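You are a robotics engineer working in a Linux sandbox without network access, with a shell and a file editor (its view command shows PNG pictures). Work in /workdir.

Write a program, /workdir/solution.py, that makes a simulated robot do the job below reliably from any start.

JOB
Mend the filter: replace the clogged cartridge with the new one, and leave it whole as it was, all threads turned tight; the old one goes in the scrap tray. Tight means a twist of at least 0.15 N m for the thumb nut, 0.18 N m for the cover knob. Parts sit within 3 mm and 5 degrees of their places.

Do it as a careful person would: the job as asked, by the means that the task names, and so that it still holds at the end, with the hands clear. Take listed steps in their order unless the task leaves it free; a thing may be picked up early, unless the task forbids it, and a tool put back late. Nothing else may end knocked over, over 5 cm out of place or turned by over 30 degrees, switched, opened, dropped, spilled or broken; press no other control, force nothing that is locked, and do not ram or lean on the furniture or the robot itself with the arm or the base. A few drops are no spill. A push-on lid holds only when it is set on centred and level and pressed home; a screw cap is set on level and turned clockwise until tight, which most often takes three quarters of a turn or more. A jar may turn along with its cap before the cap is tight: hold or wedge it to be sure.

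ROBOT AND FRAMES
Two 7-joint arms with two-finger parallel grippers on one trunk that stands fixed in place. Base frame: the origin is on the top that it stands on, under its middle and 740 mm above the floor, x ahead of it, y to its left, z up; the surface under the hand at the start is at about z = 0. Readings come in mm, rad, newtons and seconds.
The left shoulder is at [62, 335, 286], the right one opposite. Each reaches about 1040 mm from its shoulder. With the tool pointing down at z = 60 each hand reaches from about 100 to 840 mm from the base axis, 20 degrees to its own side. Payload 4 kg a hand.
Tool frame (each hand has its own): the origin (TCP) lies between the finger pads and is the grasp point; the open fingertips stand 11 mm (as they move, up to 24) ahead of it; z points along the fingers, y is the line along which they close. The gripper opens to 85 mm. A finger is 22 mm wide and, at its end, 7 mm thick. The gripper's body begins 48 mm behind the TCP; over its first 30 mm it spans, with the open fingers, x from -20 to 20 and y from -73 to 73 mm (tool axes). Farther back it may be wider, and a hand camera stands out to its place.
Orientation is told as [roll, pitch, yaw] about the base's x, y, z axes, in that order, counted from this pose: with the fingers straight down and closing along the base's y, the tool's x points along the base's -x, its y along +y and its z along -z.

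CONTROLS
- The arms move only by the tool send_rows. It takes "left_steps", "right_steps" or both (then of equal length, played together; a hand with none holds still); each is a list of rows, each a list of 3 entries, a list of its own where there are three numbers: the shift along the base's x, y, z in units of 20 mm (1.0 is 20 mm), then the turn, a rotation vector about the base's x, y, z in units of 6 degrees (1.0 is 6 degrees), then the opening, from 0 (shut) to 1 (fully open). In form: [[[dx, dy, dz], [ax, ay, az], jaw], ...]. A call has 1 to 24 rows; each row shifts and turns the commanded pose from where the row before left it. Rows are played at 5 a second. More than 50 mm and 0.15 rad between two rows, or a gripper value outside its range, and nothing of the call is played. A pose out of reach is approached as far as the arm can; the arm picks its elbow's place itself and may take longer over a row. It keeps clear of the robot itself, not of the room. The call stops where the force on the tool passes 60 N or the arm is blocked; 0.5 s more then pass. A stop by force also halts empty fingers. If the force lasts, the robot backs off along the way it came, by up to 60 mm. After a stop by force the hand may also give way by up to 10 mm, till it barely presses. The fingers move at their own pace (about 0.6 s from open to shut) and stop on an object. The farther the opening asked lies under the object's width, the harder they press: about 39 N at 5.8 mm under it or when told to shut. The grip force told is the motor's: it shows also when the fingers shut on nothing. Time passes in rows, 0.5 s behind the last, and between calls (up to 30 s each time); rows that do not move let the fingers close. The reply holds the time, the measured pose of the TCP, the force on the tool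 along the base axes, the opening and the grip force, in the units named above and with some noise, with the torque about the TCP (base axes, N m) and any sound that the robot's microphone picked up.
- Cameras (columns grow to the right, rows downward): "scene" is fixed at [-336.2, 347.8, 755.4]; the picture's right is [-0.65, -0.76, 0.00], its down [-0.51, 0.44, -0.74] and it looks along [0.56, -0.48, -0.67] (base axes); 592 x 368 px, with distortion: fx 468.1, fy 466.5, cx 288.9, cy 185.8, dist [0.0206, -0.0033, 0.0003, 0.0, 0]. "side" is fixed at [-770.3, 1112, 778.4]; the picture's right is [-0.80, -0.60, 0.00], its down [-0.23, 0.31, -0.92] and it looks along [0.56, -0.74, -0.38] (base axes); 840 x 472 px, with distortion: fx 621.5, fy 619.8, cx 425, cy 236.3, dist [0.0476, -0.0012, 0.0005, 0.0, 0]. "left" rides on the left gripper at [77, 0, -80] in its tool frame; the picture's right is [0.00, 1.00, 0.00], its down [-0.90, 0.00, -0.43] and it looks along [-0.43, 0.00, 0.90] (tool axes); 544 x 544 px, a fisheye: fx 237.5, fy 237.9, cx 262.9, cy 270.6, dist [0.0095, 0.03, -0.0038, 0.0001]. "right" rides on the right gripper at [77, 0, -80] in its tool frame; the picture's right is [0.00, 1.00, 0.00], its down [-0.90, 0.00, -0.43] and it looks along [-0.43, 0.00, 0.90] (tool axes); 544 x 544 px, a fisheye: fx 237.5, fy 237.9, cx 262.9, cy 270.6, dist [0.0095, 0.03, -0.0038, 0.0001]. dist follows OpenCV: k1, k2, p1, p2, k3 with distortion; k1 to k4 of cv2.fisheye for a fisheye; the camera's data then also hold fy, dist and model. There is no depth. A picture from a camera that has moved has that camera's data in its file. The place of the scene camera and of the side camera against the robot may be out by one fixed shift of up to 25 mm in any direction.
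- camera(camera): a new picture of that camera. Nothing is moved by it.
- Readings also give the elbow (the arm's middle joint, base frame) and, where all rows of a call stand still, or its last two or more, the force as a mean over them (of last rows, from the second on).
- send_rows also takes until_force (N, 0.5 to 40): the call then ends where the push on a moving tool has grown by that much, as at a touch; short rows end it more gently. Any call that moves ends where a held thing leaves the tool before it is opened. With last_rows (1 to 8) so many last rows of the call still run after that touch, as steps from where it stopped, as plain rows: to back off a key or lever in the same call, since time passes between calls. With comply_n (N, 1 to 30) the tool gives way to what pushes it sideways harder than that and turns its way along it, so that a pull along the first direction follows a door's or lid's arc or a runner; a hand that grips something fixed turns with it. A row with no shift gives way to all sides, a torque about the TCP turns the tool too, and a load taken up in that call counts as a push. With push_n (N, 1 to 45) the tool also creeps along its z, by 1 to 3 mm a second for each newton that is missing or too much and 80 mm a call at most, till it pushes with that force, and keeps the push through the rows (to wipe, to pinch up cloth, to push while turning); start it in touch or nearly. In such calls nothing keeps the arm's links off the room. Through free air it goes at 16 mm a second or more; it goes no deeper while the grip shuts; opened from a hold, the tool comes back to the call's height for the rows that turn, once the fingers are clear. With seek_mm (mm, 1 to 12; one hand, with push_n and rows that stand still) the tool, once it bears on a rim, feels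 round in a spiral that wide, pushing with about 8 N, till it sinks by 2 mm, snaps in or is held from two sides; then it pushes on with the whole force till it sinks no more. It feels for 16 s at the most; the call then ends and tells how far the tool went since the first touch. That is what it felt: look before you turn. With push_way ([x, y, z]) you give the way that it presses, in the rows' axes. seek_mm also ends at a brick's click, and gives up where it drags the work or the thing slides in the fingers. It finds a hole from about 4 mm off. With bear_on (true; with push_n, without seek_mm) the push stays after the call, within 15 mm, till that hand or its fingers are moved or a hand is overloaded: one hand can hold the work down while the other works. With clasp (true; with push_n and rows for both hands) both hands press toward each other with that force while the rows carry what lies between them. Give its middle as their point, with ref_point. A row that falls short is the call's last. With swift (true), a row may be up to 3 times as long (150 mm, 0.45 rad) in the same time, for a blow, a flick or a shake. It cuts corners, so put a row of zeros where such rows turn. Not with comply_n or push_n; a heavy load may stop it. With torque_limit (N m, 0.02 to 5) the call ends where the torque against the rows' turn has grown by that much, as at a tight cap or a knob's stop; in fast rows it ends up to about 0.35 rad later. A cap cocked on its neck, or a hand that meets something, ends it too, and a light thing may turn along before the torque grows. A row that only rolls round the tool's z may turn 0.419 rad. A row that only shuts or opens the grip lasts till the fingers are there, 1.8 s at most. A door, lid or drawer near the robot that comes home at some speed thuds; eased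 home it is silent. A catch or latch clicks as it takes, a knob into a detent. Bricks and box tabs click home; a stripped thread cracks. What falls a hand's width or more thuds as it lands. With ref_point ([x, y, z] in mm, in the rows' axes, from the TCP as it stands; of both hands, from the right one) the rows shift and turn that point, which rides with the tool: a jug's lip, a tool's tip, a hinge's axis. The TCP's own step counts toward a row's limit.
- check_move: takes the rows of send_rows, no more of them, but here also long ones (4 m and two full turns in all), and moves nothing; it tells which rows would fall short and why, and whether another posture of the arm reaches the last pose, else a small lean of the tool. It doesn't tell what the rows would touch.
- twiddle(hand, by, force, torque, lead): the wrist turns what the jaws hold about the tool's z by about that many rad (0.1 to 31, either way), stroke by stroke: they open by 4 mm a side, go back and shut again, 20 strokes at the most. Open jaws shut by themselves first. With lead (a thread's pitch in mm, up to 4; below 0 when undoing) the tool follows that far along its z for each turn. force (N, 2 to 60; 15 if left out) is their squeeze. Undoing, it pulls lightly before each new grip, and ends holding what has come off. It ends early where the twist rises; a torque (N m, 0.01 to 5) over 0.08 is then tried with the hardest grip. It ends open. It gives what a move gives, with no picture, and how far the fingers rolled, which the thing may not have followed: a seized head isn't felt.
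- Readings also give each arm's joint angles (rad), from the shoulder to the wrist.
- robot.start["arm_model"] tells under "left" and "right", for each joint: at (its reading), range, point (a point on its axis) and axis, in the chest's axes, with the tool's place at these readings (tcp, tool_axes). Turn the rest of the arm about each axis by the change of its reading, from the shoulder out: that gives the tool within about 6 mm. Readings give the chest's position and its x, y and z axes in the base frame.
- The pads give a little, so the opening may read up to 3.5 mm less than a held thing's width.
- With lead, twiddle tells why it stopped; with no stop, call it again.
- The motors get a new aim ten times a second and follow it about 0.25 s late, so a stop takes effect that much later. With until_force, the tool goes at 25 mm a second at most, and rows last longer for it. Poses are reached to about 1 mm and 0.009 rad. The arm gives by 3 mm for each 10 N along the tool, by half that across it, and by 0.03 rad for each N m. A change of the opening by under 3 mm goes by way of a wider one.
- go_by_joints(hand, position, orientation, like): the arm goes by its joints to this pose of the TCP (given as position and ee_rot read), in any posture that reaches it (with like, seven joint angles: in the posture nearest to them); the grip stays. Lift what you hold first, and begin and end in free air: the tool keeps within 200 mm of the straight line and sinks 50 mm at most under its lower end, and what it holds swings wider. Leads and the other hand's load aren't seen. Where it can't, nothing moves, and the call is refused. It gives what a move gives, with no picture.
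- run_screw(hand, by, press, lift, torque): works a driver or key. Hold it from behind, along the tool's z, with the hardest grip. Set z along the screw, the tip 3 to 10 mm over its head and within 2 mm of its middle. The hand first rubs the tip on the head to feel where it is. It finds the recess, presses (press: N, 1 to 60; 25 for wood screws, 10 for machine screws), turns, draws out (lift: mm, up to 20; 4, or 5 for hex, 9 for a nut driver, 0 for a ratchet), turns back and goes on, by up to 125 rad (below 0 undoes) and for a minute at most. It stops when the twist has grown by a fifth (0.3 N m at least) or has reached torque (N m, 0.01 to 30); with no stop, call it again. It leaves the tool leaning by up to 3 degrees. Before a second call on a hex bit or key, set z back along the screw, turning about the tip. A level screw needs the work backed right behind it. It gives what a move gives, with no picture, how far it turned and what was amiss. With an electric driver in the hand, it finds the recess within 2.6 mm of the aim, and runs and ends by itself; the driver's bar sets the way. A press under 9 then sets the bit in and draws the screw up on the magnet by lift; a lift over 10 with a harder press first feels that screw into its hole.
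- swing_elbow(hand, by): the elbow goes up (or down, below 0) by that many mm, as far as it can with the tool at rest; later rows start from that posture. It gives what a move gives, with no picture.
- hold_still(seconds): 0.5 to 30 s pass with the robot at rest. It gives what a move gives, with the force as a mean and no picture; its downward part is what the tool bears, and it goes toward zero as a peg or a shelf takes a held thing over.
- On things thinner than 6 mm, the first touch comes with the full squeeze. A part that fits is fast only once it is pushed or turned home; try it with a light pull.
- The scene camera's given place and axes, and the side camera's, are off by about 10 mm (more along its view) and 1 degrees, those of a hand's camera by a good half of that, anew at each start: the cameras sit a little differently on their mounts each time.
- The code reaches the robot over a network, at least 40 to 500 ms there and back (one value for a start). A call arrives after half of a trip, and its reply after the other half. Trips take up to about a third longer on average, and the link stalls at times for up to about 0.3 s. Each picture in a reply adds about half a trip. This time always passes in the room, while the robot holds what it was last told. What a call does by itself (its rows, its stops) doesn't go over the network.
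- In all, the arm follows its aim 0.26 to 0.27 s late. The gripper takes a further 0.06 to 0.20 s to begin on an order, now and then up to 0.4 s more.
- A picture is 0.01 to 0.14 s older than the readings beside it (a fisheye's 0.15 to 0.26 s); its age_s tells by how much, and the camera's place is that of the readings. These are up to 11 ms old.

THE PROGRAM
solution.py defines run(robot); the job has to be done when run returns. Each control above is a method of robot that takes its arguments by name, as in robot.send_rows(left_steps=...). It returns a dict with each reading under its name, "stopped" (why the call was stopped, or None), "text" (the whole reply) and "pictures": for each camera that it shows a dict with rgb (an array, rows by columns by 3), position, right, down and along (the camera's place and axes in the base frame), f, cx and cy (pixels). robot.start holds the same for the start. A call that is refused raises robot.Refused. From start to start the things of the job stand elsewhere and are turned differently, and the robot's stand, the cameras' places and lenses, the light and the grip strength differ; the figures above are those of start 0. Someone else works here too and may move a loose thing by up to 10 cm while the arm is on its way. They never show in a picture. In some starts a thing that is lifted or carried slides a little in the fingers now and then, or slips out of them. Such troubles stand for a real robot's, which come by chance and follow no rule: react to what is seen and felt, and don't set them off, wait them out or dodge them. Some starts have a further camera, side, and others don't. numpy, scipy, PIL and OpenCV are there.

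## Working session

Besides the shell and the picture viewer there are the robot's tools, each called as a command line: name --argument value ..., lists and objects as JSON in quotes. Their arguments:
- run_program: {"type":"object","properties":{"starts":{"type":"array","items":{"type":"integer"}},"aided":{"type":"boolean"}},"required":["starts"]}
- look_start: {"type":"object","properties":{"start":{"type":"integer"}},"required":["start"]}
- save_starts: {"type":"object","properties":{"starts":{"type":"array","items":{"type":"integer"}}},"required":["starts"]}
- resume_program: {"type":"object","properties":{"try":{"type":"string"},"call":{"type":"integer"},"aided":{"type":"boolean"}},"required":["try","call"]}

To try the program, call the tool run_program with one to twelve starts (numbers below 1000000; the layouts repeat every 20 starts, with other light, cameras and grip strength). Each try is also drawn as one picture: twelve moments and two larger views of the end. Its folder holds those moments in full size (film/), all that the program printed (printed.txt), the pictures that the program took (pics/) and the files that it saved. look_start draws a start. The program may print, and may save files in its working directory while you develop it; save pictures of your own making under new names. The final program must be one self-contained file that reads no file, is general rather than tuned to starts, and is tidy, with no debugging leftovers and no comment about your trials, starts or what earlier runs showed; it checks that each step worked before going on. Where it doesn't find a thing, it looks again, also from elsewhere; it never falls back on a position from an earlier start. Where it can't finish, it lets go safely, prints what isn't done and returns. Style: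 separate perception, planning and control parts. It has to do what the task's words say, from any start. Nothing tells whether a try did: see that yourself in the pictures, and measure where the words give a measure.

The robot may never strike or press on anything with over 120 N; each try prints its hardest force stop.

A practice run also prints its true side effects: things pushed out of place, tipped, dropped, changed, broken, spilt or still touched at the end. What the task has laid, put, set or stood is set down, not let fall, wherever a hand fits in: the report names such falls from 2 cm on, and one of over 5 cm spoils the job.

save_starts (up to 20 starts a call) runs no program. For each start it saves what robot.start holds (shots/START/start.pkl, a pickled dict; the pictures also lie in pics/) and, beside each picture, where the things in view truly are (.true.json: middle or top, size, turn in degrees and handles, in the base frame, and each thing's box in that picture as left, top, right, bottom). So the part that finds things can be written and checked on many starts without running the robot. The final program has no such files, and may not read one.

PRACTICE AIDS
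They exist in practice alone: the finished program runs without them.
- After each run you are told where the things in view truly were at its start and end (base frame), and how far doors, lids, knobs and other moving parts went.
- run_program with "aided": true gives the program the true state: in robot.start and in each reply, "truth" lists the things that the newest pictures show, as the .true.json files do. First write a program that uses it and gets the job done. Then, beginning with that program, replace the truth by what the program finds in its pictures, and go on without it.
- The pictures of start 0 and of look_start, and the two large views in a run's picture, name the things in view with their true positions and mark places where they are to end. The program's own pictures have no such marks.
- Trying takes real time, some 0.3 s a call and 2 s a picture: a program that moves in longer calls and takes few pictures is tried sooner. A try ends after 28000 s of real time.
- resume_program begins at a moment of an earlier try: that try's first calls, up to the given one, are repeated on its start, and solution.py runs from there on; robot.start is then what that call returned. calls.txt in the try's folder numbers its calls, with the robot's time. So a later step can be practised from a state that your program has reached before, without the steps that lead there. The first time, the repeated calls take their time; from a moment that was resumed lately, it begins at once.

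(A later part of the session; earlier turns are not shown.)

```bash
cd /workdir && cat src/c_planning.py src/d_control.py
```

```text
# ======================================================================================================
# Planning
# ======================================================================================================
# A pose is [x, y, z, heading, tilt]. The heading is the way from the fingers to the hand's camera. The
# arm is most at ease when that is its bearing, the way from its own foot to the hand; the twist is the
# difference. A tilt below 0 points the fingers away from the camera's side.

FINGERTIP = 24.0
HOVER = 70.0
GAP = 14.0
OVER_STUD = STUD_TIP + GAP + 2
TOWER = KNOB.seat + KNOB.height + 4
POST = np.zeros(2)
TWISTS = (0, 0.5, -0.5, 1.0, -1.0, 1.55, -1.55, 2.1, -2.1, 2.6, -2.6)
TILT_RANGE = (-0.7, 1.0)


def pose_at(place, z, heading, tilt=0.0):
    return np.array([place[0], place[1], z, heading, tilt], float)


def polar_pose(base, radius, way, z, twist=0.0):
    return pose_at(base + radius * unit(way), z, way + twist)


def overview(base, outward, way, twist):
    """A pose high over the bench; the way and the twist are told for the left arm."""
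    return polar_pose(base, 248, way * outward, 400, twist * outward)


def axes_of(pose):
    return Rotation.from_euler('ZXY', [pose[3], np.pi, pose[4]])


def raised(pose, by):
    return pose + [0, 0, by, 0, 0]


def at_least(pose, z):
    return raised(pose, max(0.0, z - pose[2]))


def backed_off(pose, by):
    return pose - np.r_[axes_of(pose).apply([0, 0, by]), 0, 0]


def bearing(base, place):
    return np.arctan2(place[1] - base[1], place[0] - base[0])


def lowest_tcp(tilt):
    """The height of the TCP at which the fingers just clear the bench."""
    return FINGERTIP * np.cos(tilt) + 11 * abs(np.sin(tilt)) + 1.5


def grip_offset(part, tilt):
    """From the middle of a standing part's foot to the TCP: along the heading, and up."""
    return -10 * np.sin(tilt), max(part.grip, lowest_tcp(tilt))


def grip_pose(part, place, foot, heading, tilt=0.0):
    ahead, up = grip_offset(part, tilt)
    return pose_at(place + ahead * unit(heading), foot + up, heading, tilt)


def opening_for(part):
    return min(85.0, part.width + 24)


def on_flats(heading, part, phase):
    """The nearest heading at which the jaws meet two flats of a lobed part."""
    if not part.lobes or phase is None:
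        return heading
    return heading + wrapped(phase - heading, 2 * np.pi / part.lobes)


def sweep(start, goal, base, step, turn):
    """Poses from start to goal, on a spiral about the arm's foot."""
    angles, radii = (np.array([measure(base, start), measure(base, goal)]) for measure in (bearing, apart))
    length = np.linalg.norm([radii.max() * np.ptp(angles), np.ptp(radii), goal[2] - start[2]])
    count = int(np.ceil(max(length / step, np.linalg.norm((goal - start)[3:]) / turn, 1e-6)))
    share = np.arange(1, count + 1) / count
    poses = start + share[:, None] * (goal - start)
    poses[:, :2] = base + np.interp(share, [0, 1], radii)[:, None] * unit(np.interp(share, [0, 1], angles))
    return poses


def paced(poses, step, turn):
    """Poses along a path, after its first, that lie at most a step and a turn apart."""
    changes = np.diff(poses, axis=0)
    rows = np.maximum(np.linalg.norm(changes[:, :3], axis=1) / step, np.linalg.norm(changes[:, 3:], axis=1) / turn)
    rows = np.r_[0, np.cumsum(rows + 1e-9)]
    wanted = np.linspace(0, rows[-1], int(np.ceil(rows[-1])) + 1)[1:]
    return np.stack([np.interp(wanted, rows, column) for column in np.transpose(poses)], -1)


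def tracks(start, goal, base):
    """Ways from start to goal, flat on the bench and in small steps: straight on, or by an arc about the arm's foot."""
    ends = [raised(end, -end[2]) for end in (start, goal)]
    arcs = [[np.r_[base + radius * unit(bearing(base, end)), end[2:]] for end in ends] for radius in (250, 320, 400, 480)]
    for arc in ([], *arcs):
        corners = [ends[0], *arc, ends[1]]
        yield np.concatenate([corners[:1], *(sweep(a, b, base, 10, 0.07) for a, b in zip(corners, corners[1:]))])


def hand_points(pose, opening, carried=None):
    """Points on the hand, and on the foot of what it carries."""
    half = opening / 2
    boxes = [((-11, 11), (half, half + 8), (FINGERTIP, 0)), ((-12, 12), (half + 20,), (-10,)),
             ((-20, 20), (0, half, half + 30), (-35,)), ((70, 86, 102), (0, 18), (-75, -115)),
             ((-60, -40), (0, 25), (-75, -120)), ((50, 85), (0, 22, 45), (-135, -170))]
    points = [(x, side * y, z) for xs, ys, zs in boxes for x in xs for y in ys for z in zs for side in (-1, 1)]
    round_it = unit(np.arange(12) * np.pi / 6)
    points = np.concatenate([points, *(at_height(46 * round_it, z) for z in (-85, -170, -250, -330))])
    points = pose[:3] + axes_of(pose).apply(points)
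    if carried:
        ahead, up = grip_offset(carried, pose[4])
        foot = pose[:2] - ahead * unit(pose[3]) + np.r_[carried.radius * round_it, np.zeros((1, 2))]
        points = np.concatenate([points, at_height(foot, pose[2] - up)])
    return points


class Bench:
    """What is known to stand on the bench, and where it was seen to be bare."""

    def __init__(self, bases):
        self.bases = bases
        self.bare = self.strange = np.zeros(GRID.shape[:2], bool)
        self.stud = None
        self.tray = None
        self.stack = {part: part.seat for part in (OLD, NUT, COVER, KNOB)}     # on the stud: height of the foot
        self.thread_top = {part: part.seat for part in (NEW, *self.stack)}      # the highest at which it was fast
        self.loose = {}                                                         # on the bench: place
        self.missing = {}                                                       # where it was last known to be

    def lose(self, part, place):
        self.stack.pop(part, None)
        self.loose.pop(part, None)
        self.missing[part] = place

    def is_free(self, part, place):
        """Whether nothing else is known to stand at a place."""
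        others = [spot for other, spot in self.loose.items() if other is not part]
        return apart(place, self.stud) > 55 and all(apart(place, spot) > 25 for spot in others)

    def chart(self, views):
        """Marks the bare cells, and those ahead of the robot with something unknown, like the leaflet or wall."""
        self.bare = np.any([(view.plan('bench', 0) > 0.9) & (apart(GRID, view.position) < 950) for view in views], 0)
        known = (self.known_heights() > 0) | (self.tray.depth(GRID) > -6)
        unknown = ~self.bare & (distance_to(known) > 6) & (GRID[..., 0] > 110)
        self.strange = distance_to(distance_to(~unknown) > 18) <= 20

    def sample_points(self, camera):
        """Points that a camera at this place mostly sees as bare bench."""
        below = self.bare & (apart(GRID, camera) < max(camera[2], 150))
        ahead = (GRID[..., 0] > 60) & (GRID[..., 0] < 400) & (np.abs(GRID[..., 1]) < 350)
        return GRID[below if below.sum() > 500 else ahead][::3]

    def known_heights(self, aim=None):
        """A height map of the known things, but for the part that stands at the aim."""
        discs = [(place, part.radius + 2, part.height) for part, place in self.loose.items()]
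        discs.append((self.stud, COVER.radius, TOWER if KNOB in self.stack else STUD_TIP))
        discs = [disc for disc in discs if aim is None or apart(disc[0], aim) > 10]
        discs += [(self.stud, BLOCK_RADIUS, BLOCK_HEIGHT), (POST, 55, 160), *((base, 46, 330) for base in self.bases)]
        rim = np.where(np.abs(self.tray.depth(GRID) - 2) <= 3, TRAY_HEIGHT, 0)
        return np.max([rim, *(np.where(apart(GRID, place) <= radius, z, 0) for place, radius, z in discs)], 0)

    def height_maps(self, aim=None, roomy=False):
        """Three maps with less and less margin. The first takes unknown things as tall right from their edge."""
        known, strange = self.known_heights(aim), self.strange
        sloping = np.where(strange, np.minimum(275, 70 + 2.2 * distance_to(~strange)), 0)
        return [cv2.dilate(np.maximum(known, unknown).astype(np.float32),
                           cv2.getStructuringElement(cv2.MORPH_ELLIPSE, (size, size)))
                for unknown, size in ((275 * strange, 11), (sloping, 7), (sloping, 5 if roomy else 3))]

    def free_spots(self, part, users):
        """Bare spots for a part, the best first; users is a list of (arm's foot, tilt of its hand)."""
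        taken = ~self.bare | (self.known_heights() > 0) | (self.tray.depth(GRID) > 0)
        room = distance_to(taken)
        cost = 0.6 * apart(GRID, self.stud) - 2 * np.minimum(room, 60)
        cost += 2 * np.maximum(0, 115 - distance_to(self.strange)) + 1.5 * np.maximum(0, 80 - GRID[..., 0])
        on_the_way = self.stud + np.linspace(0, 1, 12)[:, None, None, None] * (GRID - self.stud)
        cost += 400 * self.strange[cells_of(on_the_way)].any(0)
        keep_off = [(POST, 160), *((base, 190) for base in self.bases), *((place, 85) for place in self.loose.values())]
        for place, distance in keep_off:
            cost += 2.5 * np.maximum(0, distance - apart(GRID, place))
        for base, tilt in users:
            cost += 8 * np.maximum(0, np.abs(apart(GRID, base) - 200 * tilt - 440) - 160)
        cost[room < part.radius + 22] = np.inf
        for _ in range(20):
            best = np.unravel_index(np.argmin(cost), cost.shape)
            if np.isfinite(cost[best]):
                yield GRID[best]
                cost[apart(GRID, GRID[best]) < 40] = np.inf


def is_clear(heights, poses, opening):
    for pose in poses:
        points = hand_points(pose, opening)
        below = heights[cells_of(points)]
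        if np.any(points[:, 2] < np.where(below > 0, below + 3, -1)):
            return False
    return True


def in_reach(base, pose):
    """A first sieve: the wrist must lie neither too near the shoulder nor too far from it."""
    return 250 < np.linalg.norm(backed_off(pose, 310)[:3] - np.r_[base, 286]) < 730


def skimming(needed, start, goal):
    """Heights along a track that keep over the needed ones and slope down no steeper than the arm follows."""
    needed = ndimage.maximum_filter1d(needed, 3)
    needed[[0, -1]] = np.maximum(needed[[0, -1]], [start, goal])
    steps = np.arange(len(needed))
    return (needed - 20 * np.abs(steps[:, None] - steps)).max(1)


def clear_routes(bench, base, start, goal, opening, carried):
    """Paths from over the start to over the goal that keep clear of things; low, short and roomy ones first.
    What is carried low comes to little harm if it slips."""
    maps, ranked = bench.height_maps(), []
    least, gap = min(start[2], goal[2]), GAP if carried else GAP + 8
    for track in tracks(start, goal, base):
        points = np.array([hand_points(pose, opening, carried) for pose in track])
        needs = [(heights[cells_of(points)] + gap - points[..., 2]).max(1) for heights in maps]
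        costs = [np.maximum(need, least).max() + penalty for need, penalty in zip(needs, (0, 70, 200))]
        needed, length = needs[np.argmin(costs)], apart(track[1:], track[:-1]).sum()
        for floor in [least] + [z for z in (165, 230, 320) if z > least + 30]:
            path = track.copy()
            path[:, 2] = skimming(np.maximum(needed, floor), start[2], goal[2])
            ranked.append((min(costs) + 0.3 * length + path[:, 2].mean(), path))
    return [path for _, path in sorted(ranked, key=lambda entry: entry[0])]


def has_room(heights, part, pose):
    return is_clear(heights, np.linspace(backed_off(pose, HOVER), pose, 4), opening_for(part))


def grip_options(bench, base, part, place, foot, tilt=0.0, phase=None, roomy=False):
    """Poses at which the hand can take or leave a part that stands at a place, the roomiest first."""
    offered = set()
    for heights in bench.height_maps(place, roomy):
        for twist in TWISTS:
            heading = on_flats(bearing(base, place) + twist, part, phase)
            pose = grip_pose(part, place, foot, heading, tilt)
            if (round(heading, 2) not in offered and in_reach(base, pose) and in_reach(base, backed_off(pose, HOVER))
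                    and has_room(heights, part, pose)):
                offered.add(round(heading, 2))
                yield pose


def tumble_options(bench, base, part, posture):
    """Ways to take a fallen part, as (cost, pose, the tilt that brings it as near upright as the bench allows)."""
    centre, axis = posture
    way = bearing(base, centre)
    twists = wrapped(bearing((0, 0), axis) - way + np.array([0, np.pi])) if abs(axis[2]) < 0.95 else TWISTS
    felt_out = (apart(GRID, centre) < 45) & (apart(GRID, bench.stud) > 22)
    maps = [np.where(felt_out, 0, heights) for heights in bench.height_maps(aim=centre)]
    for twist, tilt in product(twists, (-0.65, -0.35, 0.0, 0.35, 0.65, 0.9)):
        ahead = max(14.0, (lowest_tcp(tilt) - centre[2]) / np.cos(tilt))
        pose = backed_off(np.r_[centre, way + twist, tilt], ahead)
        lean = np.arctan2(axis[:2] @ unit(pose[3]), axis[2])
        lean = lean if abs(lean) < 2.8 else np.copysign(np.pi, -tilt - 0.01)
        upright = np.clip(tilt + lean, *TILT_RANGE)
        tightness = [rank for rank, heights in enumerate(maps) if has_room(heights, part, pose)]
        if tightness and ahead < FINGERTIP and in_reach(base, pose) and in_reach(base, backed_off(pose, HOVER)):
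            left = max(abs(tilt + lean - upright), 0.2)
            yield left + 0.15 * tightness[0] + 0.05 * (abs(twist) + abs(tilt)), pose, upright


def stroke_options(bench, base, part, phase):
    """Pairs of headings (low, high) to turn a part on the stud between, a whole number of flats apart."""
    heights = bench.height_maps(aim=bench.stud)[1]
    for span in (4 * np.pi / 3, np.pi, 2 * np.pi / 3):
        for shift in (0, 0.5, -0.5, 1.0, -1.0):
            low = on_flats(bearing(base, bench.stud) + shift - span / 2, part, phase)
            poses = [grip_pose(part, bench.stud, part.seat, heading) for heading in np.linspace(low, low + span, 16)]
            if is_clear(heights, poses, opening_for(part)):
                yield low, low + span


def vantages(base, place, z, twists=(0, 0.8, -0.8)):
    """Poses at about height z from which the hand's camera sees a place well."""
    way, distance = bearing(base, place), apart(base, place)
    for radius in dict.fromkeys([np.clip(distance, 270, 660), np.clip(distance, 320, 560)]):
        for twist in twists:
            yield polar_pose(base, radius, way, z, twist)
    yield polar_pose(base, np.clip(distance, 260, 480), way, max(z, 240), twists[0])

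# ======================================================================================================
# Control
# ======================================================================================================

FULL_OPENING = 85.0
POSE_ZERO = Rotation.from_euler('y', np.pi)


class Hand:
    """One arm. It keeps track of the pose that it was last sent to, since rows count from there."""

    def __init__(self, robot, side):
        self.robot, self.side, self.reply = robot, side, robot.start
        self.outward = 1 if side == 'left' else -1
        self.base = (np.array(robot.start['chest position']) + robot.start['arm_model'][side]['point'][0])[:2]
        self.lens = Lens()
        self.opening = min(FULL_OPENING, self.read('width'))
        self.held, self.grip_tilt = None, 0.0
        self.pose = pose_at(self.base, 0, bearing(self.base, self.read('position')))
        self.take_measured()

    def read(self, name):
        return np.array(self.reply[f'{self.side}_{name}'], float)

    def measured(self):
        axes = Rotation.from_euler('xyz', self.read('ee_rot')) * POSE_ZERO
        across, along = axes.apply([[0, 1, 0], [0, 0, 1]])
        heading = self.pose[3] + wrapped(np.arctan2(across[0], -across[1]) - self.pose[3])
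        return np.r_[self.read('position'), heading, np.arctan2(along[:2] @ unit(heading), -along[2])], axes

    def take_measured(self):
        self.pose, self.axes = self.measured()

    def assume(self, pose):
        self.pose, self.axes = np.array(pose), axes_of(pose)

    def rows_through(self, poses):
        rows, position, axes = [], self.pose[:3], self.axes
        for pose in poses:
            turn = (axes_of(pose) * axes.inv()).as_rotvec()
            rows.append([((pose[:3] - position) / 20).tolist(), (turn / np.radians(6)).tolist(),
                         float(self.opening / FULL_OPENING)])
            position, axes = pose[:3], axes_of(pose)
        return rows

    def can_pass(self, corners):
        """Whether the arm can follow these corners without meeting a joint's end or the robot itself."""
        for coarseness in (1, 1.5, 2.5, 4):
            poses = np.concatenate([sweep(a, b, self.base, 90 * coarseness, 0.55 * coarseness)
                                    for a, b in zip([self.pose, *corners], corners)])
            if len(poses) <= 24:
                break
        try:
            reply = self.robot.check_move(**{f'{self.side}_steps': self.rows_through(poses)})
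        except self.robot.Refused:
            return False
        return 'fall short' not in reply['text']

    def play(self, poses, **options):
        """Sends the arm through the poses, a row each. Returns why it stopped early, or None."""
        for first in range(0, len(poses), 24):
            batch = poses[first:first + 24]
            self.reply = self.robot.send_rows(**{f'{self.side}_steps': self.rows_through(batch)}, **options)
            self.assume(batch[-1])
            stopped = self.reply['stopped']
            if not stopped and 'out of reach' in self.reply['text']:
                stopped = 'out of reach'
            if stopped or 'push_n' in options:
                self.take_measured()
            if self.held and self.read('width') < self.held.width - 6:
                part, self.held = self.held, None
                raise Lost(part, self.read('position'))
            if stopped:
                return stopped
        return None

    def move(self, goal, by_way_of=None, pause=0):
        """A move through free air, which has to arrive."""
        for way in (by_way_of, None):
            path = [self.pose, *(sweep(self.pose, goal, self.base, 20, 0.1) if way is None else way)]
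            stopped = self.play([*paced(path, 30 if self.held else 45, 0.14), *[goal] * pause])
            if stopped:
                break
            if np.linalg.norm(self.read('position') - goal[:3]) < 8:
                return
            self.take_measured()
        raise Failure(f'the {self.side} hand did not get where it was sent ({stopped})')

    def rise_to(self, z):
        """Goes straight up, as far towards this height as the arm reaches."""
        self.play(sweep(self.pose, at_least(self.pose, z), self.base, 30, 0.14))

    def true_up(self):
        """Takes out what the measured pose is off from the wanted one, if that is more than the joints' play."""
        wanted = self.pose
        for play in (1.4, 2.0, 2.0):
            error = self.measured()[0] - wanted
            if np.linalg.norm(error[:3]) < play and np.linalg.norm(error[3:]) < 0.013 * play:
                return
            self.assume(wanted + 0.7 * error)
            self.play([wanted] * 2)

    def feel(self, goal, force=4.0, pace=4.0):
        """Moves slowly in a line until something holds the hand back. Returns whether it did."""
        start, way = self.pose, goal - self.pose
        count = int(np.ceil(np.linalg.norm(way[:3]) / pace + np.linalg.norm(way[3:]) / 0.1))
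        stopped = self.play(np.linspace(start, goal, count + 2)[1:], until_force=force)
        if stopped and 'as was asked' in stopped:
            self.assume(start + way * ((self.pose - start)[:3] @ way[:3]) / (way[:3] @ way[:3]))
        return bool(stopped)

    def seek(self):
        """Feels round for the hole while the held part bears on the stud."""
        self.play([self.pose] * 3, push_n=8, seek_mm=4)

    def roll(self, heading, pace=0.39, rise=0.0, **options):
        """Turns about the upright tool's axis. Returns why it stopped early, or None."""
        goal = pose_at(self.pose, self.pose[2] + rise, heading, self.pose[4])
        count = int(np.ceil(abs(heading - self.pose[3]) / pace))
        return self.play([self.pose, *np.linspace(self.pose, goal, count + 1)[1:]], **options)

    def set_jaws(self, opening):
        self.opening = float(np.clip(opening, 0, FULL_OPENING))
        row = [[0, 0, 0], [0, 0, 0], self.opening / FULL_OPENING]
        self.reply = self.robot.send_rows(**{f'{self.side}_steps': [row]})

    def grip(self, part):
        """Shuts the jaws on a part. Returns whether something of its width is between them."""
        self.set_jaws(part.width - part.squeeze)
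        self.held = part if -4 < self.read('width') - part.width < 6 else None
        self.grip_tilt = self.pose[4]
        return self.held is not None

    def release(self, opening):
        self.held = None
        self.set_jaws(opening)

    def is_held_back(self):
        """Tries with a light pull whether the part in the jaws is fast."""
        return self.feel(raised(self.pose, 7), force=6, pace=1.5)

    def twist(self):
        """The clockwise torque that the hand puts on what it holds."""
        return float(self.read('torque')[2])

    def reposture(self, goal):
        """Goes by the joints to an untwisted pose, with the elbow straight over the line to the foot."""
        spin = self.robot.start['arm_model'][self.side]['axis'][0][2]
        like = [spin * bearing(self.base, goal), -0.15, 0.0, 1.7, 0.0, 1.6, 0.0]
        self.reply = self.robot.go_by_joints(
            hand=self.side, position=goal[:3].tolist(), like=[float(angle) for angle in like],
            orientation=(axes_of(goal) * POSE_ZERO.inv()).as_euler('xyz').tolist())
        self.pose = goal
        self.take_measured()
        if np.linalg.norm(self.pose[:3] - goal[:3]) > 10:
            raise Failure(f'the {self.side} arm did not get into its working posture')

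    def picture(self):
        return self.robot.camera(camera=self.side)['pictures'][self.side]
```

```bash
cd /workdir && cat src/e_crew.py src/f_job.py
```

```text
# ======================================================================================================
# Handling: the two hands at the bench
# ======================================================================================================

SLIDE = 12.0        # how far a part may have slid in the fingers and still be fit to put on
TILTS = (0.0, -0.35, -0.7, 0.35)
OVERVIEWS = ((-0.7, 0), (-1.1, 0.9), (-0.3, -0.9), (-0.7, 1.8), (-0.7, -1.8))


class Crew:
    """The worker is the hand that is better placed for the filter; the helper brings and takes what it
    can't reach. While one of them is in use, the other rests out of its way."""

    def __init__(self, robot):
        self.hands = [Hand(robot, side) for side in ('left', 'right')]
        self.worker, self.helper = self.hands
        self.bench = Bench([hand.base for hand in self.hands])
        self.resting = set()

    # ---- getting about

    def go(self, hand, goal, then=()):
        """Takes a hand to a pose from which it can go on through further ones. Returns whether it could."""
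        for path in clear_routes(self.bench, hand.base, hand.pose, goal, hand.opening, hand.held)[:8]:
            corners = path[np.unique(np.linspace(0, len(path) - 1, 6).round().astype(int))]
            if hand.can_pass([*corners, goal, *then]):
                if path[0, 2] > hand.pose[2] + 2:
                    hand.move(path[0])
                if path[-1, 2] > goal[2] + 2:
                    hand.move(path[-1], by_way_of=path)
                    hand.move(goal, pause=2)
                else:
                    hand.move(goal, by_way_of=[*path, goal], pause=2)
                return True
        return False

    def approach(self, hand, options, over):
        """Takes a hand over the first of these poses that it can get down to. Returns that pose, or None."""
        return next((pose for pose in options if self.go(hand, over(pose), then=[pose])), None)

    def rest(self, hand):
        if hand in self.resting:
            return
        radius, way, z = (220, -0.35, 430) if hand is self.worker else (280, 1.2, 480)
        goal = polar_pose(hand.base, radius, way * hand.outward, z)
        if not self.go(hand, goal):
            hand.rise_to(330)
        hand.reposture(goal)
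        self.resting.add(hand)

    def use(self, hand):
        self.rest(self.helper if hand is self.worker else self.worker)
        self.resting.discard(hand)

    def back_off(self, hand):
        """Gets a hand up from whatever it was at. What is fast on the stud stays there."""
        if hand in self.resting:
            return
        hand.take_measured()
        clear = at_least(hand.pose, OVER_STUD + COVER.grip)
        if hand.held in self.bench.stack or not hand.held or hand.feel(clear, force=10):
            if hand.held and hand.held not in self.bench.stack:
                self.bench.lose(hand.held, hand.pose[:2])
            hand.release(max(hand.opening, hand.read('width') + 16, KNOB.width + 16))
            hand.feel(clear, force=10)

    # ---- looking

    def look(self, hand):
        """Takes a picture, and follows up any loose part that it shows to be gone from its place."""
        picture = hand.picture()
        view = View(picture, hand.lens, self.bench.sample_points(picture['position']))
        for part, place in list(self.bench.loose.items()):
            if share_of(view, 'plain', place, part.radius, part.height) > 0.8:
                self.spot(view, part)
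        return view

    def spot(self, view, part):
        fix = spot_part(view, part, self.bench.loose[part], 150, partial(self.bench.is_free, part))
        if fix:
            self.bench.loose[part] = fix.place
        return fix

    def survey(self):
        """Finds the filter, the new cartridge and the tray from high above, and then the filter exactly."""
        self.resting.clear()
        for hand in self.hands:
            hand.opening = FULL_OPENING
            hand.rise_to(400)
        for hand in sorted(self.hands, key=lambda hand: hand.outward * hand.pose[1]):
            hand.reposture(overview(hand.base, hand.outward, *OVERVIEWS[0]))
        views = []
        for way, twist in OVERVIEWS:
            for hand in self.hands:
                hand.move(overview(hand.base, hand.outward, way, twist), pause=2)
                views.append(self.look(hand))
            filter_likeness, stud = likely_places(views, filter_score, KNOB.seat + KNOB.height)[0]
            cartridge_likeness, place = likely_places(views, partial(part_score, part=NEW), NEW.height)[0]
            tray = find_tray(views)
            if tray and min(filter_likeness, cartridge_likeness) > 0.5:
                break
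        if not tray or min(filter_likeness, cartridge_likeness) < 0.2:
            raise Failure('the filter, the new cartridge and the tray were not all found')
        self.bench.stud, self.bench.tray, self.bench.loose[NEW] = stud, tray, place
        self.worker, self.helper = sorted(self.hands, key=lambda hand: abs(apart(hand.base, stud) - 480))
        self.bench.chart(views)
        self.study_knob(self.helper)
        if not any(self.study_knob(self.worker) < 1 for _ in range(3)):
            raise Failure('the knob could not be measured')
        self.bench.tray = find_tray(views) or tray
        self.bench.chart(views)

    def study_knob(self, hand):
        """Finds the filter's axis, and how the hand's camera sits on its mount, from views all round the knob.
        Returns by how much the views then still differ."""
        self.use(hand)
        top, place, views, fixes = KNOB.seat + KNOB.height, self.bench.stud, [], []
        for over, twist in ((110, 0), (70, 1.6), (38, 1.6), (38, 0), (38, -1.6), (80, -1.6), (60, 0)):
            if self.go(hand, pose_at(place, top + over, bearing(hand.base, place) + twist)):
                view = self.look(hand)
                fix = fit_part(view, KNOB, place, KNOB.seat, reach=14 if fixes else 24)
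                if fix.sure:
                    views.append(view)
                    fixes.append(fix)
                    place = np.mean([fix.place for fix in fixes], 0)
        if len(fixes) < 4:
            return np.inf
        self.bench.stud = hand.lens.calibrate([view.picture for view in views],
                                              [at_height(fix.place, top) for fix in fixes])
        places = [fit_part(view, KNOB, self.bench.stud, KNOB.seat, reach=3).place for view in views]
        return float(np.median(apart(places, self.bench.stud)))

    def locate(self, hand, part):
        """Looks for a part on the bench round where it was last seen. Returns a fix, or None."""
        for z, twists in ((120, (0, 0.8, -0.8)), (170, (1.6, -1.6, 0.8)), (170, (-1.6, -0.8, 0))):
            if any(self.go(hand, pose) for pose in vantages(hand.base, self.bench.loose[part], part.height + z, twists)):
                fix = self.spot(self.look(hand), part)
                if fix:
                    return fix
        return None

    def locate_tray(self, hand):
        """Looks for the tray round where it was last seen."""
        self.use(hand)
        for twists in ((0, 0.8, -0.8), (1.6, -1.6, 0.8), (-1.6, -0.8, 0)):
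            last = self.bench.tray.centre
            short = last - 70 * unit(bearing(hand.base, last) + twists[0])
            if any(self.go(hand, pose) for pose in vantages(hand.base, short, 190, twists)):
                tray = find_tray([self.look(hand)])
                if tray:
                    self.bench.tray = tray
                    return
        raise Failure('the scrap tray was not found again')

    def guesses(self, part, place):
        """Where a missing part may be: at its last place, or else where something like it shows from high above."""
        yield place
        views = []
        for hand in self.hands:
            self.use(hand)
            views += [self.look(hand) for way, twist in OVERVIEWS[:3]
                      if self.go(hand, overview(hand.base, hand.outward, way, twist))]
        for likeness, guess in likely_places(views, partial(part_score, part=part), part.height):
            if likeness > 0.1 and self.bench.is_free(part, guess):
                yield guess

    def search(self, part, place):
        """Looks for a missing part on the bench. Returns whether it was found."""
        for guess in self.guesses(part, place):
            hand = min(self.hands, key=lambda hand: abs(apart(hand.base, guess) - 450) - 80 * (hand is self.worker))
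            self.use(hand)
            self.bench.loose[part] = guess
            if self.locate(hand, part):
                return True
            del self.bench.loose[part]
        return False

    # ---- taking and leaving

    def can_take(self, hand, part, place, foot=0.0, tilt=0.0, roomy=False):
        return next(grip_options(self.bench, hand.base, part, place, foot, tilt, roomy=roomy), None) is not None

    def has_room(self, part, place, pose):
        return has_room(self.bench.height_maps(aim=place)[-1], part, pose)

    def close_on(self, hand, part, pose):
        """Comes down on a part along the fingers and grips it. Returns whether it is held."""
        hand.move(backed_off(pose, 45))
        if not hand.feel(pose):
            hand.true_up()
            if hand.grip(part):
                return True
            hand.release(opening_for(part))
        hand.move(backed_off(pose, HOVER))
        return False

    def pick(self, hand, part, tilt=0.0):
        """Takes a part up from the bench. Returns False if this hand can't get at it so."""
        for _ in range(5):
            if not self.can_take(hand, part, self.bench.loose[part], tilt=tilt):
                return False
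            self.use(hand)
            hand.opening = opening_for(part)
            fix = self.locate(hand, part)
            if not fix:
                break
            options = grip_options(self.bench, hand.base, part, fix.place, 0, tilt, fix.phase)
            pose = self.approach(hand, options, lambda pose: backed_off(pose, HOVER))
            if pose is None:
                return False
            near = fit_part(self.look(hand), part, fix.place, 0, reach=8)
            if near.sure and self.has_room(part, fix.place, pose) and self.close_on(
                    hand, part, grip_pose(part, near.place, 0, on_flats(pose[3], part, near.phase), tilt)):
                del self.bench.loose[part]
                hand.move(raised(hand.pose, GAP + 6))
                return True
        raise Lost(part, self.bench.loose[part])

    def lower(self, hand, pose):
        """Lowers the held part till it stands and lets go. Returns False if it met something too soon."""
        part, over = hand.held, hand.pose
        highest = pose[2] + FINGERTIP + part.height - part.grip
        too_soon = over[2] > highest + 5 and hand.feel(at_least(pose, highest))
        if too_soon or not hand.feel(pose_at(pose, max(pose[2] - 25, 15), *pose[3:]), pace=2):
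            hand.move(over)
            return False
        hand.release(part.width + 16)
        hand.move(backed_off(hand.pose, HOVER), pause=2)
        return True

    def put_down(self, hand, taker=None, tilt=0.0):
        """Stands the held part on a free spot where the taker, or else the same hand, can take it with this tilt."""
        part, taker = hand.held, taker or hand
        for spot in self.bench.free_spots(part, [(hand.base, hand.grip_tilt), (taker.base, tilt)]):
            if not self.can_take(taker, part, spot, tilt=tilt, roomy=True):
                continue
            pose = self.approach(hand, grip_options(self.bench, hand.base, part, spot, 0, hand.grip_tilt),
                                 lambda pose: raised(pose, GAP + 6))
            if pose is not None and self.lower(hand, pose):
                self.bench.loose[part] = spot
                if not self.spot(self.look(hand), part):
                    raise Lost(part, spot)
                return
        raise Failure(f'there is no free spot for the {part.name}')

    def tumble(self, part, posture):
        """Takes up a fallen part and sets it down in the open, turned as far towards upright as one grip allows."""
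        ways = [(*way, hand) for hand in self.hands for way in tumble_options(self.bench, hand.base, part, posture)]
        for _, pose, upright, hand in sorted(ways, key=lambda way: way[0] + 0.1 * (way[3] in self.resting)):
            self.use(hand)
            hand.opening = opening_for(part)
            if self.go(hand, backed_off(pose, HOVER), then=[pose]) and self.close_on(hand, part, pose):
                del self.bench.loose[part]
                hand.grip_tilt = upright
                hand.move(backed_off(hand.pose, 30))
                self.put_down(hand, tilt=-0.65)
                return
        raise GiveUp(f'the {part.name} lies where no hand gets at it')

    def fetch(self, part, hand, tilt=0.0):
        """Gets a part into a hand with this tilt, if need be by way of a better spot. Returns whether it did."""
        for _ in range(3):
            for holder in self.hands:
                if holder.held and holder is hand and abs(hand.grip_tilt - tilt) < 0.05:
                    return True
                if holder.held:
                    self.put_down(holder, hand, tilt)
            if self.pick(hand, part, tilt):
                return True
            ways = [(other, lean) for lean in TILTS for other in self.hands if (other, lean) != (hand, tilt)]
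            if not any(self.pick(other, part, lean) for other, lean in ways):
                break
        return False

    def put_in_tray(self, hand):
        """Stands the held part in the middle of the tray. Returns False if this hand can't get there so."""
        part, tilt = hand.held, hand.grip_tilt
        for _ in range(4):
            if not self.can_take(hand, part, self.bench.tray.centre, TRAY_FLOOR, tilt):
                return False
            centre = self.bench.tray.centre
            pose = self.approach(hand, grip_options(self.bench, hand.base, part, centre, TRAY_FLOOR, tilt),
                                 lambda pose: raised(pose, TRAY_HEIGHT + GAP))
            if pose is None:
                return False
            if share_of(self.look(hand), 'red', centre, 36, TRAY_FLOOR) > 0.8 and self.lower(hand, pose):
                if not lies_in_tray(self.look(hand), part, self.bench.tray):
                    raise Lost(part, centre)
                return True
            self.locate_tray(hand)
        raise Failure(f'the {part.name} could not be set down in the tray')

    def scrap(self, part):
        """Gets a part that a hand holds, or that stands on the bench, into the tray."""
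        for tilt in TILTS:
            for hand in sorted((self.worker, self.helper), key=lambda hand: not hand.held):
                if (self.can_take(hand, part, self.bench.tray.centre, TRAY_FLOOR, tilt)
                        and self.fetch(part, hand, tilt) and self.put_in_tray(hand)):
                    return
        raise Failure('the scrap tray is out of reach')

    def is_scrapped(self, part):
        """Looks whether a part lies in the tray."""
        hand = min(self.hands, key=lambda hand: abs(apart(hand.base, self.bench.tray.centre) - 450))
        self.locate_tray(hand)
        return lies_in_tray(self.look(hand), part, self.bench.tray)


# ======================================================================================================
# The job
# ======================================================================================================

TURN = 2 * np.pi
MOST_TURNS = 12
TRIES = 8


class Filter:
    """The work of one hand at the stud."""

    def __init__(self, crew, hand):
        self.crew, self.bench, self.hand = crew, crew.bench, hand

    def pose(self, part, foot, heading):
        return grip_pose(part, self.bench.stud, foot, heading)

    def gets_over(self, part):
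        """Brings the hand over the stud, at the height that clears it with this part. Returns whether it could."""
        self.crew.use(self.hand)
        self.hand.opening = self.hand.opening if self.hand.held else opening_for(part)
        options = grip_options(self.bench, self.hand.base, part, self.bench.stud, part.seat)
        return self.crew.approach(self.hand, options, lambda pose: at_least(pose, OVER_STUD + part.grip)) is not None

    def come_over(self, part):
        if not self.gets_over(part):
            raise Failure('the filter is out of reach')

    def look(self, part):
        self.come_over(part)
        return self.crew.look(self.hand)

    def search(self, part):
        """Looks whether a missing part is on the stud, and notes how high."""
        view = self.look(part)
        for foot in (self.bench.thread_top[part], *np.arange(part.seat, STUD_TIP, 4)):
            if is_on_stud(view, part, self.bench.stud, foot):
                self.bench.stack[part] = foot
                return True
        return False

    def plan_strokes(self, part, phase, screwing_on):
        """Picks the headings (low, high) to turn between, and brings the hand over the stud at the first one."""
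        self.crew.use(self.hand)
        for strokes in stroke_options(self.bench, self.hand.base, part, phase):
            first, last = strokes[::-1] if screwing_on else strokes
            then = [self.pose(part, part.seat, first), self.pose(part, part.seat, last), self.pose(part, OVER_STUD, last)]
            if self.crew.go(self.hand, self.pose(part, OVER_STUD, first), then):
                return strokes
        raise Failure(f'the wrist has no room to turn the {part.name}')

    def regrip(self, part, heading):
        """Lets go of a part on its thread, winds the wrist to a heading and grips it again."""
        hand, pose = self.hand, self.pose(part, self.bench.stack[part], heading)
        hand.release(part.width + 16)
        if hand.roll(heading) or hand.play([pose] * 2):
            raise Failure('the wrist could not be wound back')
        hand.true_up()
        if not hand.grip(part):
            raise Lost(part, self.bench.stud)

    def take_off(self, part):
        """Takes the top part off the stud."""
        hand, foot = self.hand, self.bench.stack[part]
        fix = fit_part(self.look(part), part, self.bench.stud, foot, reach=5)
        if part.pitch:
            low, high = self.plan_strokes(part, fix.phase, screwing_on=False)
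        if not self.crew.close_on(hand, part, self.pose(part, foot, hand.pose[3])):
            raise Lost(part, self.bench.stud)
        if part.pitch:
            self.unscrew(part, low, high)
        if hand.feel(at_least(hand.pose, OVER_STUD + part.grip), force=10):
            raise Failure(f'the {part.name} does not come off')
        del self.bench.stack[part]

    def unscrew(self, part, low, high):
        """Turns the held part back till a light pull lifts it, and notes how high its thread goes."""
        hand, stack, rise = self.hand, self.bench.stack, part.pitch * (high - low) / TURN
        if stack[part] > part.seat and not hand.is_held_back():
            return
        while stack[part] < part.seat + MOST_TURNS * part.pitch:
            if hand.roll(high, rise=rise, torque_limit=1.0):
                break
            if not hand.is_held_back():
                return
            stack[part] += rise
            self.bench.thread_top[part] = max(self.bench.thread_top[part], stack[part])
            self.regrip(part, low)
        raise Failure(f'the {part.name} does not come undone')

    def slide_on(self, part, foot):
        """Lowers the held part over the stud till its foot bears at about this height."""
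        hand = self.hand
        home = self.pose(part, foot, hand.pose[3])
        over = self.pose(part, OVER_STUD, hand.pose[3])

        def bears_over(force):
            if not hand.feel(raised(hand.pose, home[2] - SLIDE - hand.pose[2]), force, pace=2):
                raise Failure(f'the {part.name} does not come to bear on the filter')
            return hand.pose[2] - home[2]

        for _ in range(2):
            hand.true_up()
            if bears_over(4) < 3 or bears_over(6) < 3:
                return
            hand.seek()
            if hand.pose[2] < home[2] + 3 or bears_over(6) < 0.8 * SLIDE:
                return
            hand.feel(at_least(hand.pose, over[2]), force=10)
            hand.move(over, pause=2)
        raise Failure(f'the {part.name} does not go over the stud')

    def feel_foot(self, part):
        """The height of the top part's foot, by a touch of the fingertips on either side of the stud."""
        hand = self.hand
        seated = pose_at(self.bench.stud, part.seat + part.height + FINGERTIP, hand.pose[3])
        hand.move(raised(seated, 24))
        hand.set_jaws(20)
        hand.feel(raised(seated, -5), pace=2)
        foot = part.seat + hand.pose[2] - seated[2]
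        hand.move(raised(seated, 24))
        return foot

    def set_on(self, part):
        """Puts a held part that has no thread on its seat."""
        self.come_over(part)
        self.slide_on(part, part.seat)
        self.bench.stack[part] = part.seat
        self.hand.release(part.width + 16)
        foot = self.feel_foot(part)
        if abs(foot - part.seat) > 3:
            self.bench.stack[part] = max(foot, part.seat)
            raise Failure(f'the {part.name} does not sit in its place')

    def screw_on(self, part):
        """Screws the held part on till it is tight."""
        hand, (low, high) = self.hand, self.plan_strokes(part, None, screwing_on=True)
        for _ in range(3):
            self.slide_on(part, self.bench.thread_top[part] + 0.3 * part.pitch)
            hand.roll(low, push_n=4)
            if hand.is_held_back():
                break
            hand.feel(at_least(hand.pose, OVER_STUD + part.grip), force=10)
            hand.move(self.pose(part, OVER_STUD, high), pause=2)
        else:
            raise Failure(f'the thread of the {part.name} does not catch')
        self.screw_down(part, low, high)
        self.bench.stack[part] = part.seat
        hand.release(part.width + 16)
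        hand.move(at_least(hand.pose, TOWER + 40))
        if not is_on_stud(self.look(part), part, self.bench.stud, part.seat):
            raise Lost(part, self.bench.stud)

    def screw_down(self, part, low, high):
        """Turns quickly nearly as far as the part was undone, and slowly from there till it is tight."""
        hand, snug = self.hand, False
        left = (self.bench.thread_top[part] - part.seat) / part.pitch * TURN - (high - low)
        while left > -3 * TURN:
            start = on_flats(high, part, hand.pose[3])
            self.bench.stack[part] = part.seat + part.pitch * max(0.0, left) / TURN
            self.regrip(part, start)
            if snug and self.tighten(part):
                if left > TURN:
                    raise Failure(f'the {part.name} jams on its thread')
                return
            quick = min(left - 0.4 * TURN, hand.pose[3] - low)
            snug = quick > 0.4 and hand.roll(hand.pose[3] - quick, rise=-part.pitch * quick / TURN, torque_limit=0.2)
            if not snug and hand.pose[3] > low + 0.1:
                snug = hand.roll(low, pace=0.07, torque_limit=0.12) or hand.twist() > 0.12
            left -= start - hand.pose[3]
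        raise Failure(f'the {part.name} does not get tight')

    def tighten(self, part):
        """Turns on in small steps till three readings show twice the twist that is asked for, or the fingers
        slide. Returns whether the part is tight."""
        twists = [0.0] * 3
        for step in range(30):
            self.hand.roll(self.hand.pose[3] - 0.04)
            twists = sorted([*twists, self.hand.twist()])[1:]
            if twists[0] > 2 * part.twist or (step > 8 and twists[0] < 0.07):
                break
        return twists[0] > 1.3 * part.twist


class Job:
    """The steps in their order. Each can be taken up again from whatever state a mishap has left."""

    def __init__(self, robot):
        self.troubles = (Failure, robot.Refused)
        self.crew = Crew(robot)
        self.bench = self.crew.bench
        self.steps = [('find the things', self.crew.survey),
                      *((f'take off the {part.name}', partial(self.lay_aside, part)) for part in (KNOB, COVER, NUT)),
                      (f'scrap the {OLD.name}', partial(self.scrap, OLD)),
                      *((f'put on the {part.name}', partial(self.fit, part)) for part in (NEW, NUT, COVER, KNOB))]

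    @property
    def filter(self):
        return Filter(self.crew, self.crew.worker)

    def lay_aside(self, part):
        if part in self.bench.stack:
            self.filter.take_off(part)
            self.crew.put_down(self.crew.worker)

    def scrap(self, part):
        """The helper takes the part off the stud itself if only that hand reaches the tray upright."""
        crew, tray = self.crew, self.bench.tray.centre
        if part in self.bench.stack:
            suits_helper = (crew.can_take(crew.helper, part, tray, TRAY_FLOOR)
                            and not crew.can_take(crew.worker, part, tray, TRAY_FLOOR))
            hand = crew.helper if suits_helper else crew.worker
            crew.locate_tray(hand)
            work = Filter(crew, hand)
            (work if work.gets_over(part) else self.filter).take_off(part)
        if part in self.bench.loose or any(hand.held for hand in crew.hands):
            crew.scrap(part)

    def fit(self, part):
        if part in self.bench.stack:
            self.filter.take_off(part)
        if not self.crew.fetch(part, self.crew.worker):
            raise Failure(f'the {part.name} is out of reach')
        (self.filter.screw_on if part.pitch else self.filter.set_on)(part)

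    def find(self, part, place):
        """Looks for a missing part wherever it may have got to. Returns whether it was found."""
        return (apart(place, self.bench.stud) < 60 and self.filter.search(part)
                or part is OLD and self.bench.tray.depth(place) > -60 and self.crew.is_scrapped(part)
                or self.crew.search(part, place))

    def empty_hands(self):
        """Backs off and stands a held part on the bench, so that it will be gripped anew."""
        for hand in self.crew.hands:
            self.crew.back_off(hand)
            if hand.held:
                self.crew.put_down(hand)

    def recover(self):
        self.empty_hands()
        for part, place in list(self.bench.missing.items()):
            if not self.find(part, place):
                raise GiveUp(f'the {part.name} is nowhere to be found')
            del self.bench.missing[part]

    def attempt(self, step):
        """Does a step, and again after a mishap. Returns the last trouble if it can't be done."""
        trouble = None
        for _ in range(TRIES):
            try:
                if trouble:
                    self.recover()
                return step()
            except self.troubles as mishap:
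                trouble = mishap
                if isinstance(mishap, Lost):
                    self.bench.lose(mishap.part, mishap.place)
                if isinstance(mishap, GiveUp):
                    break
        return trouble

    def withdraw(self):
        self.empty_hands()
        for hand in self.crew.hands:
            self.crew.rest(hand)

    def do(self):
        for number, (_, step) in enumerate(self.steps):
            trouble = self.attempt(step)
            if trouble:
                print(f'Stopped, since {trouble}. Not done: {", ".join(name for name, _ in self.steps[number:])}.')
                break
        if self.bench.stud is not None:
            self.bench.missing.clear()
            self.attempt(self.withdraw)


def run(robot):
    Job(robot).do()
```

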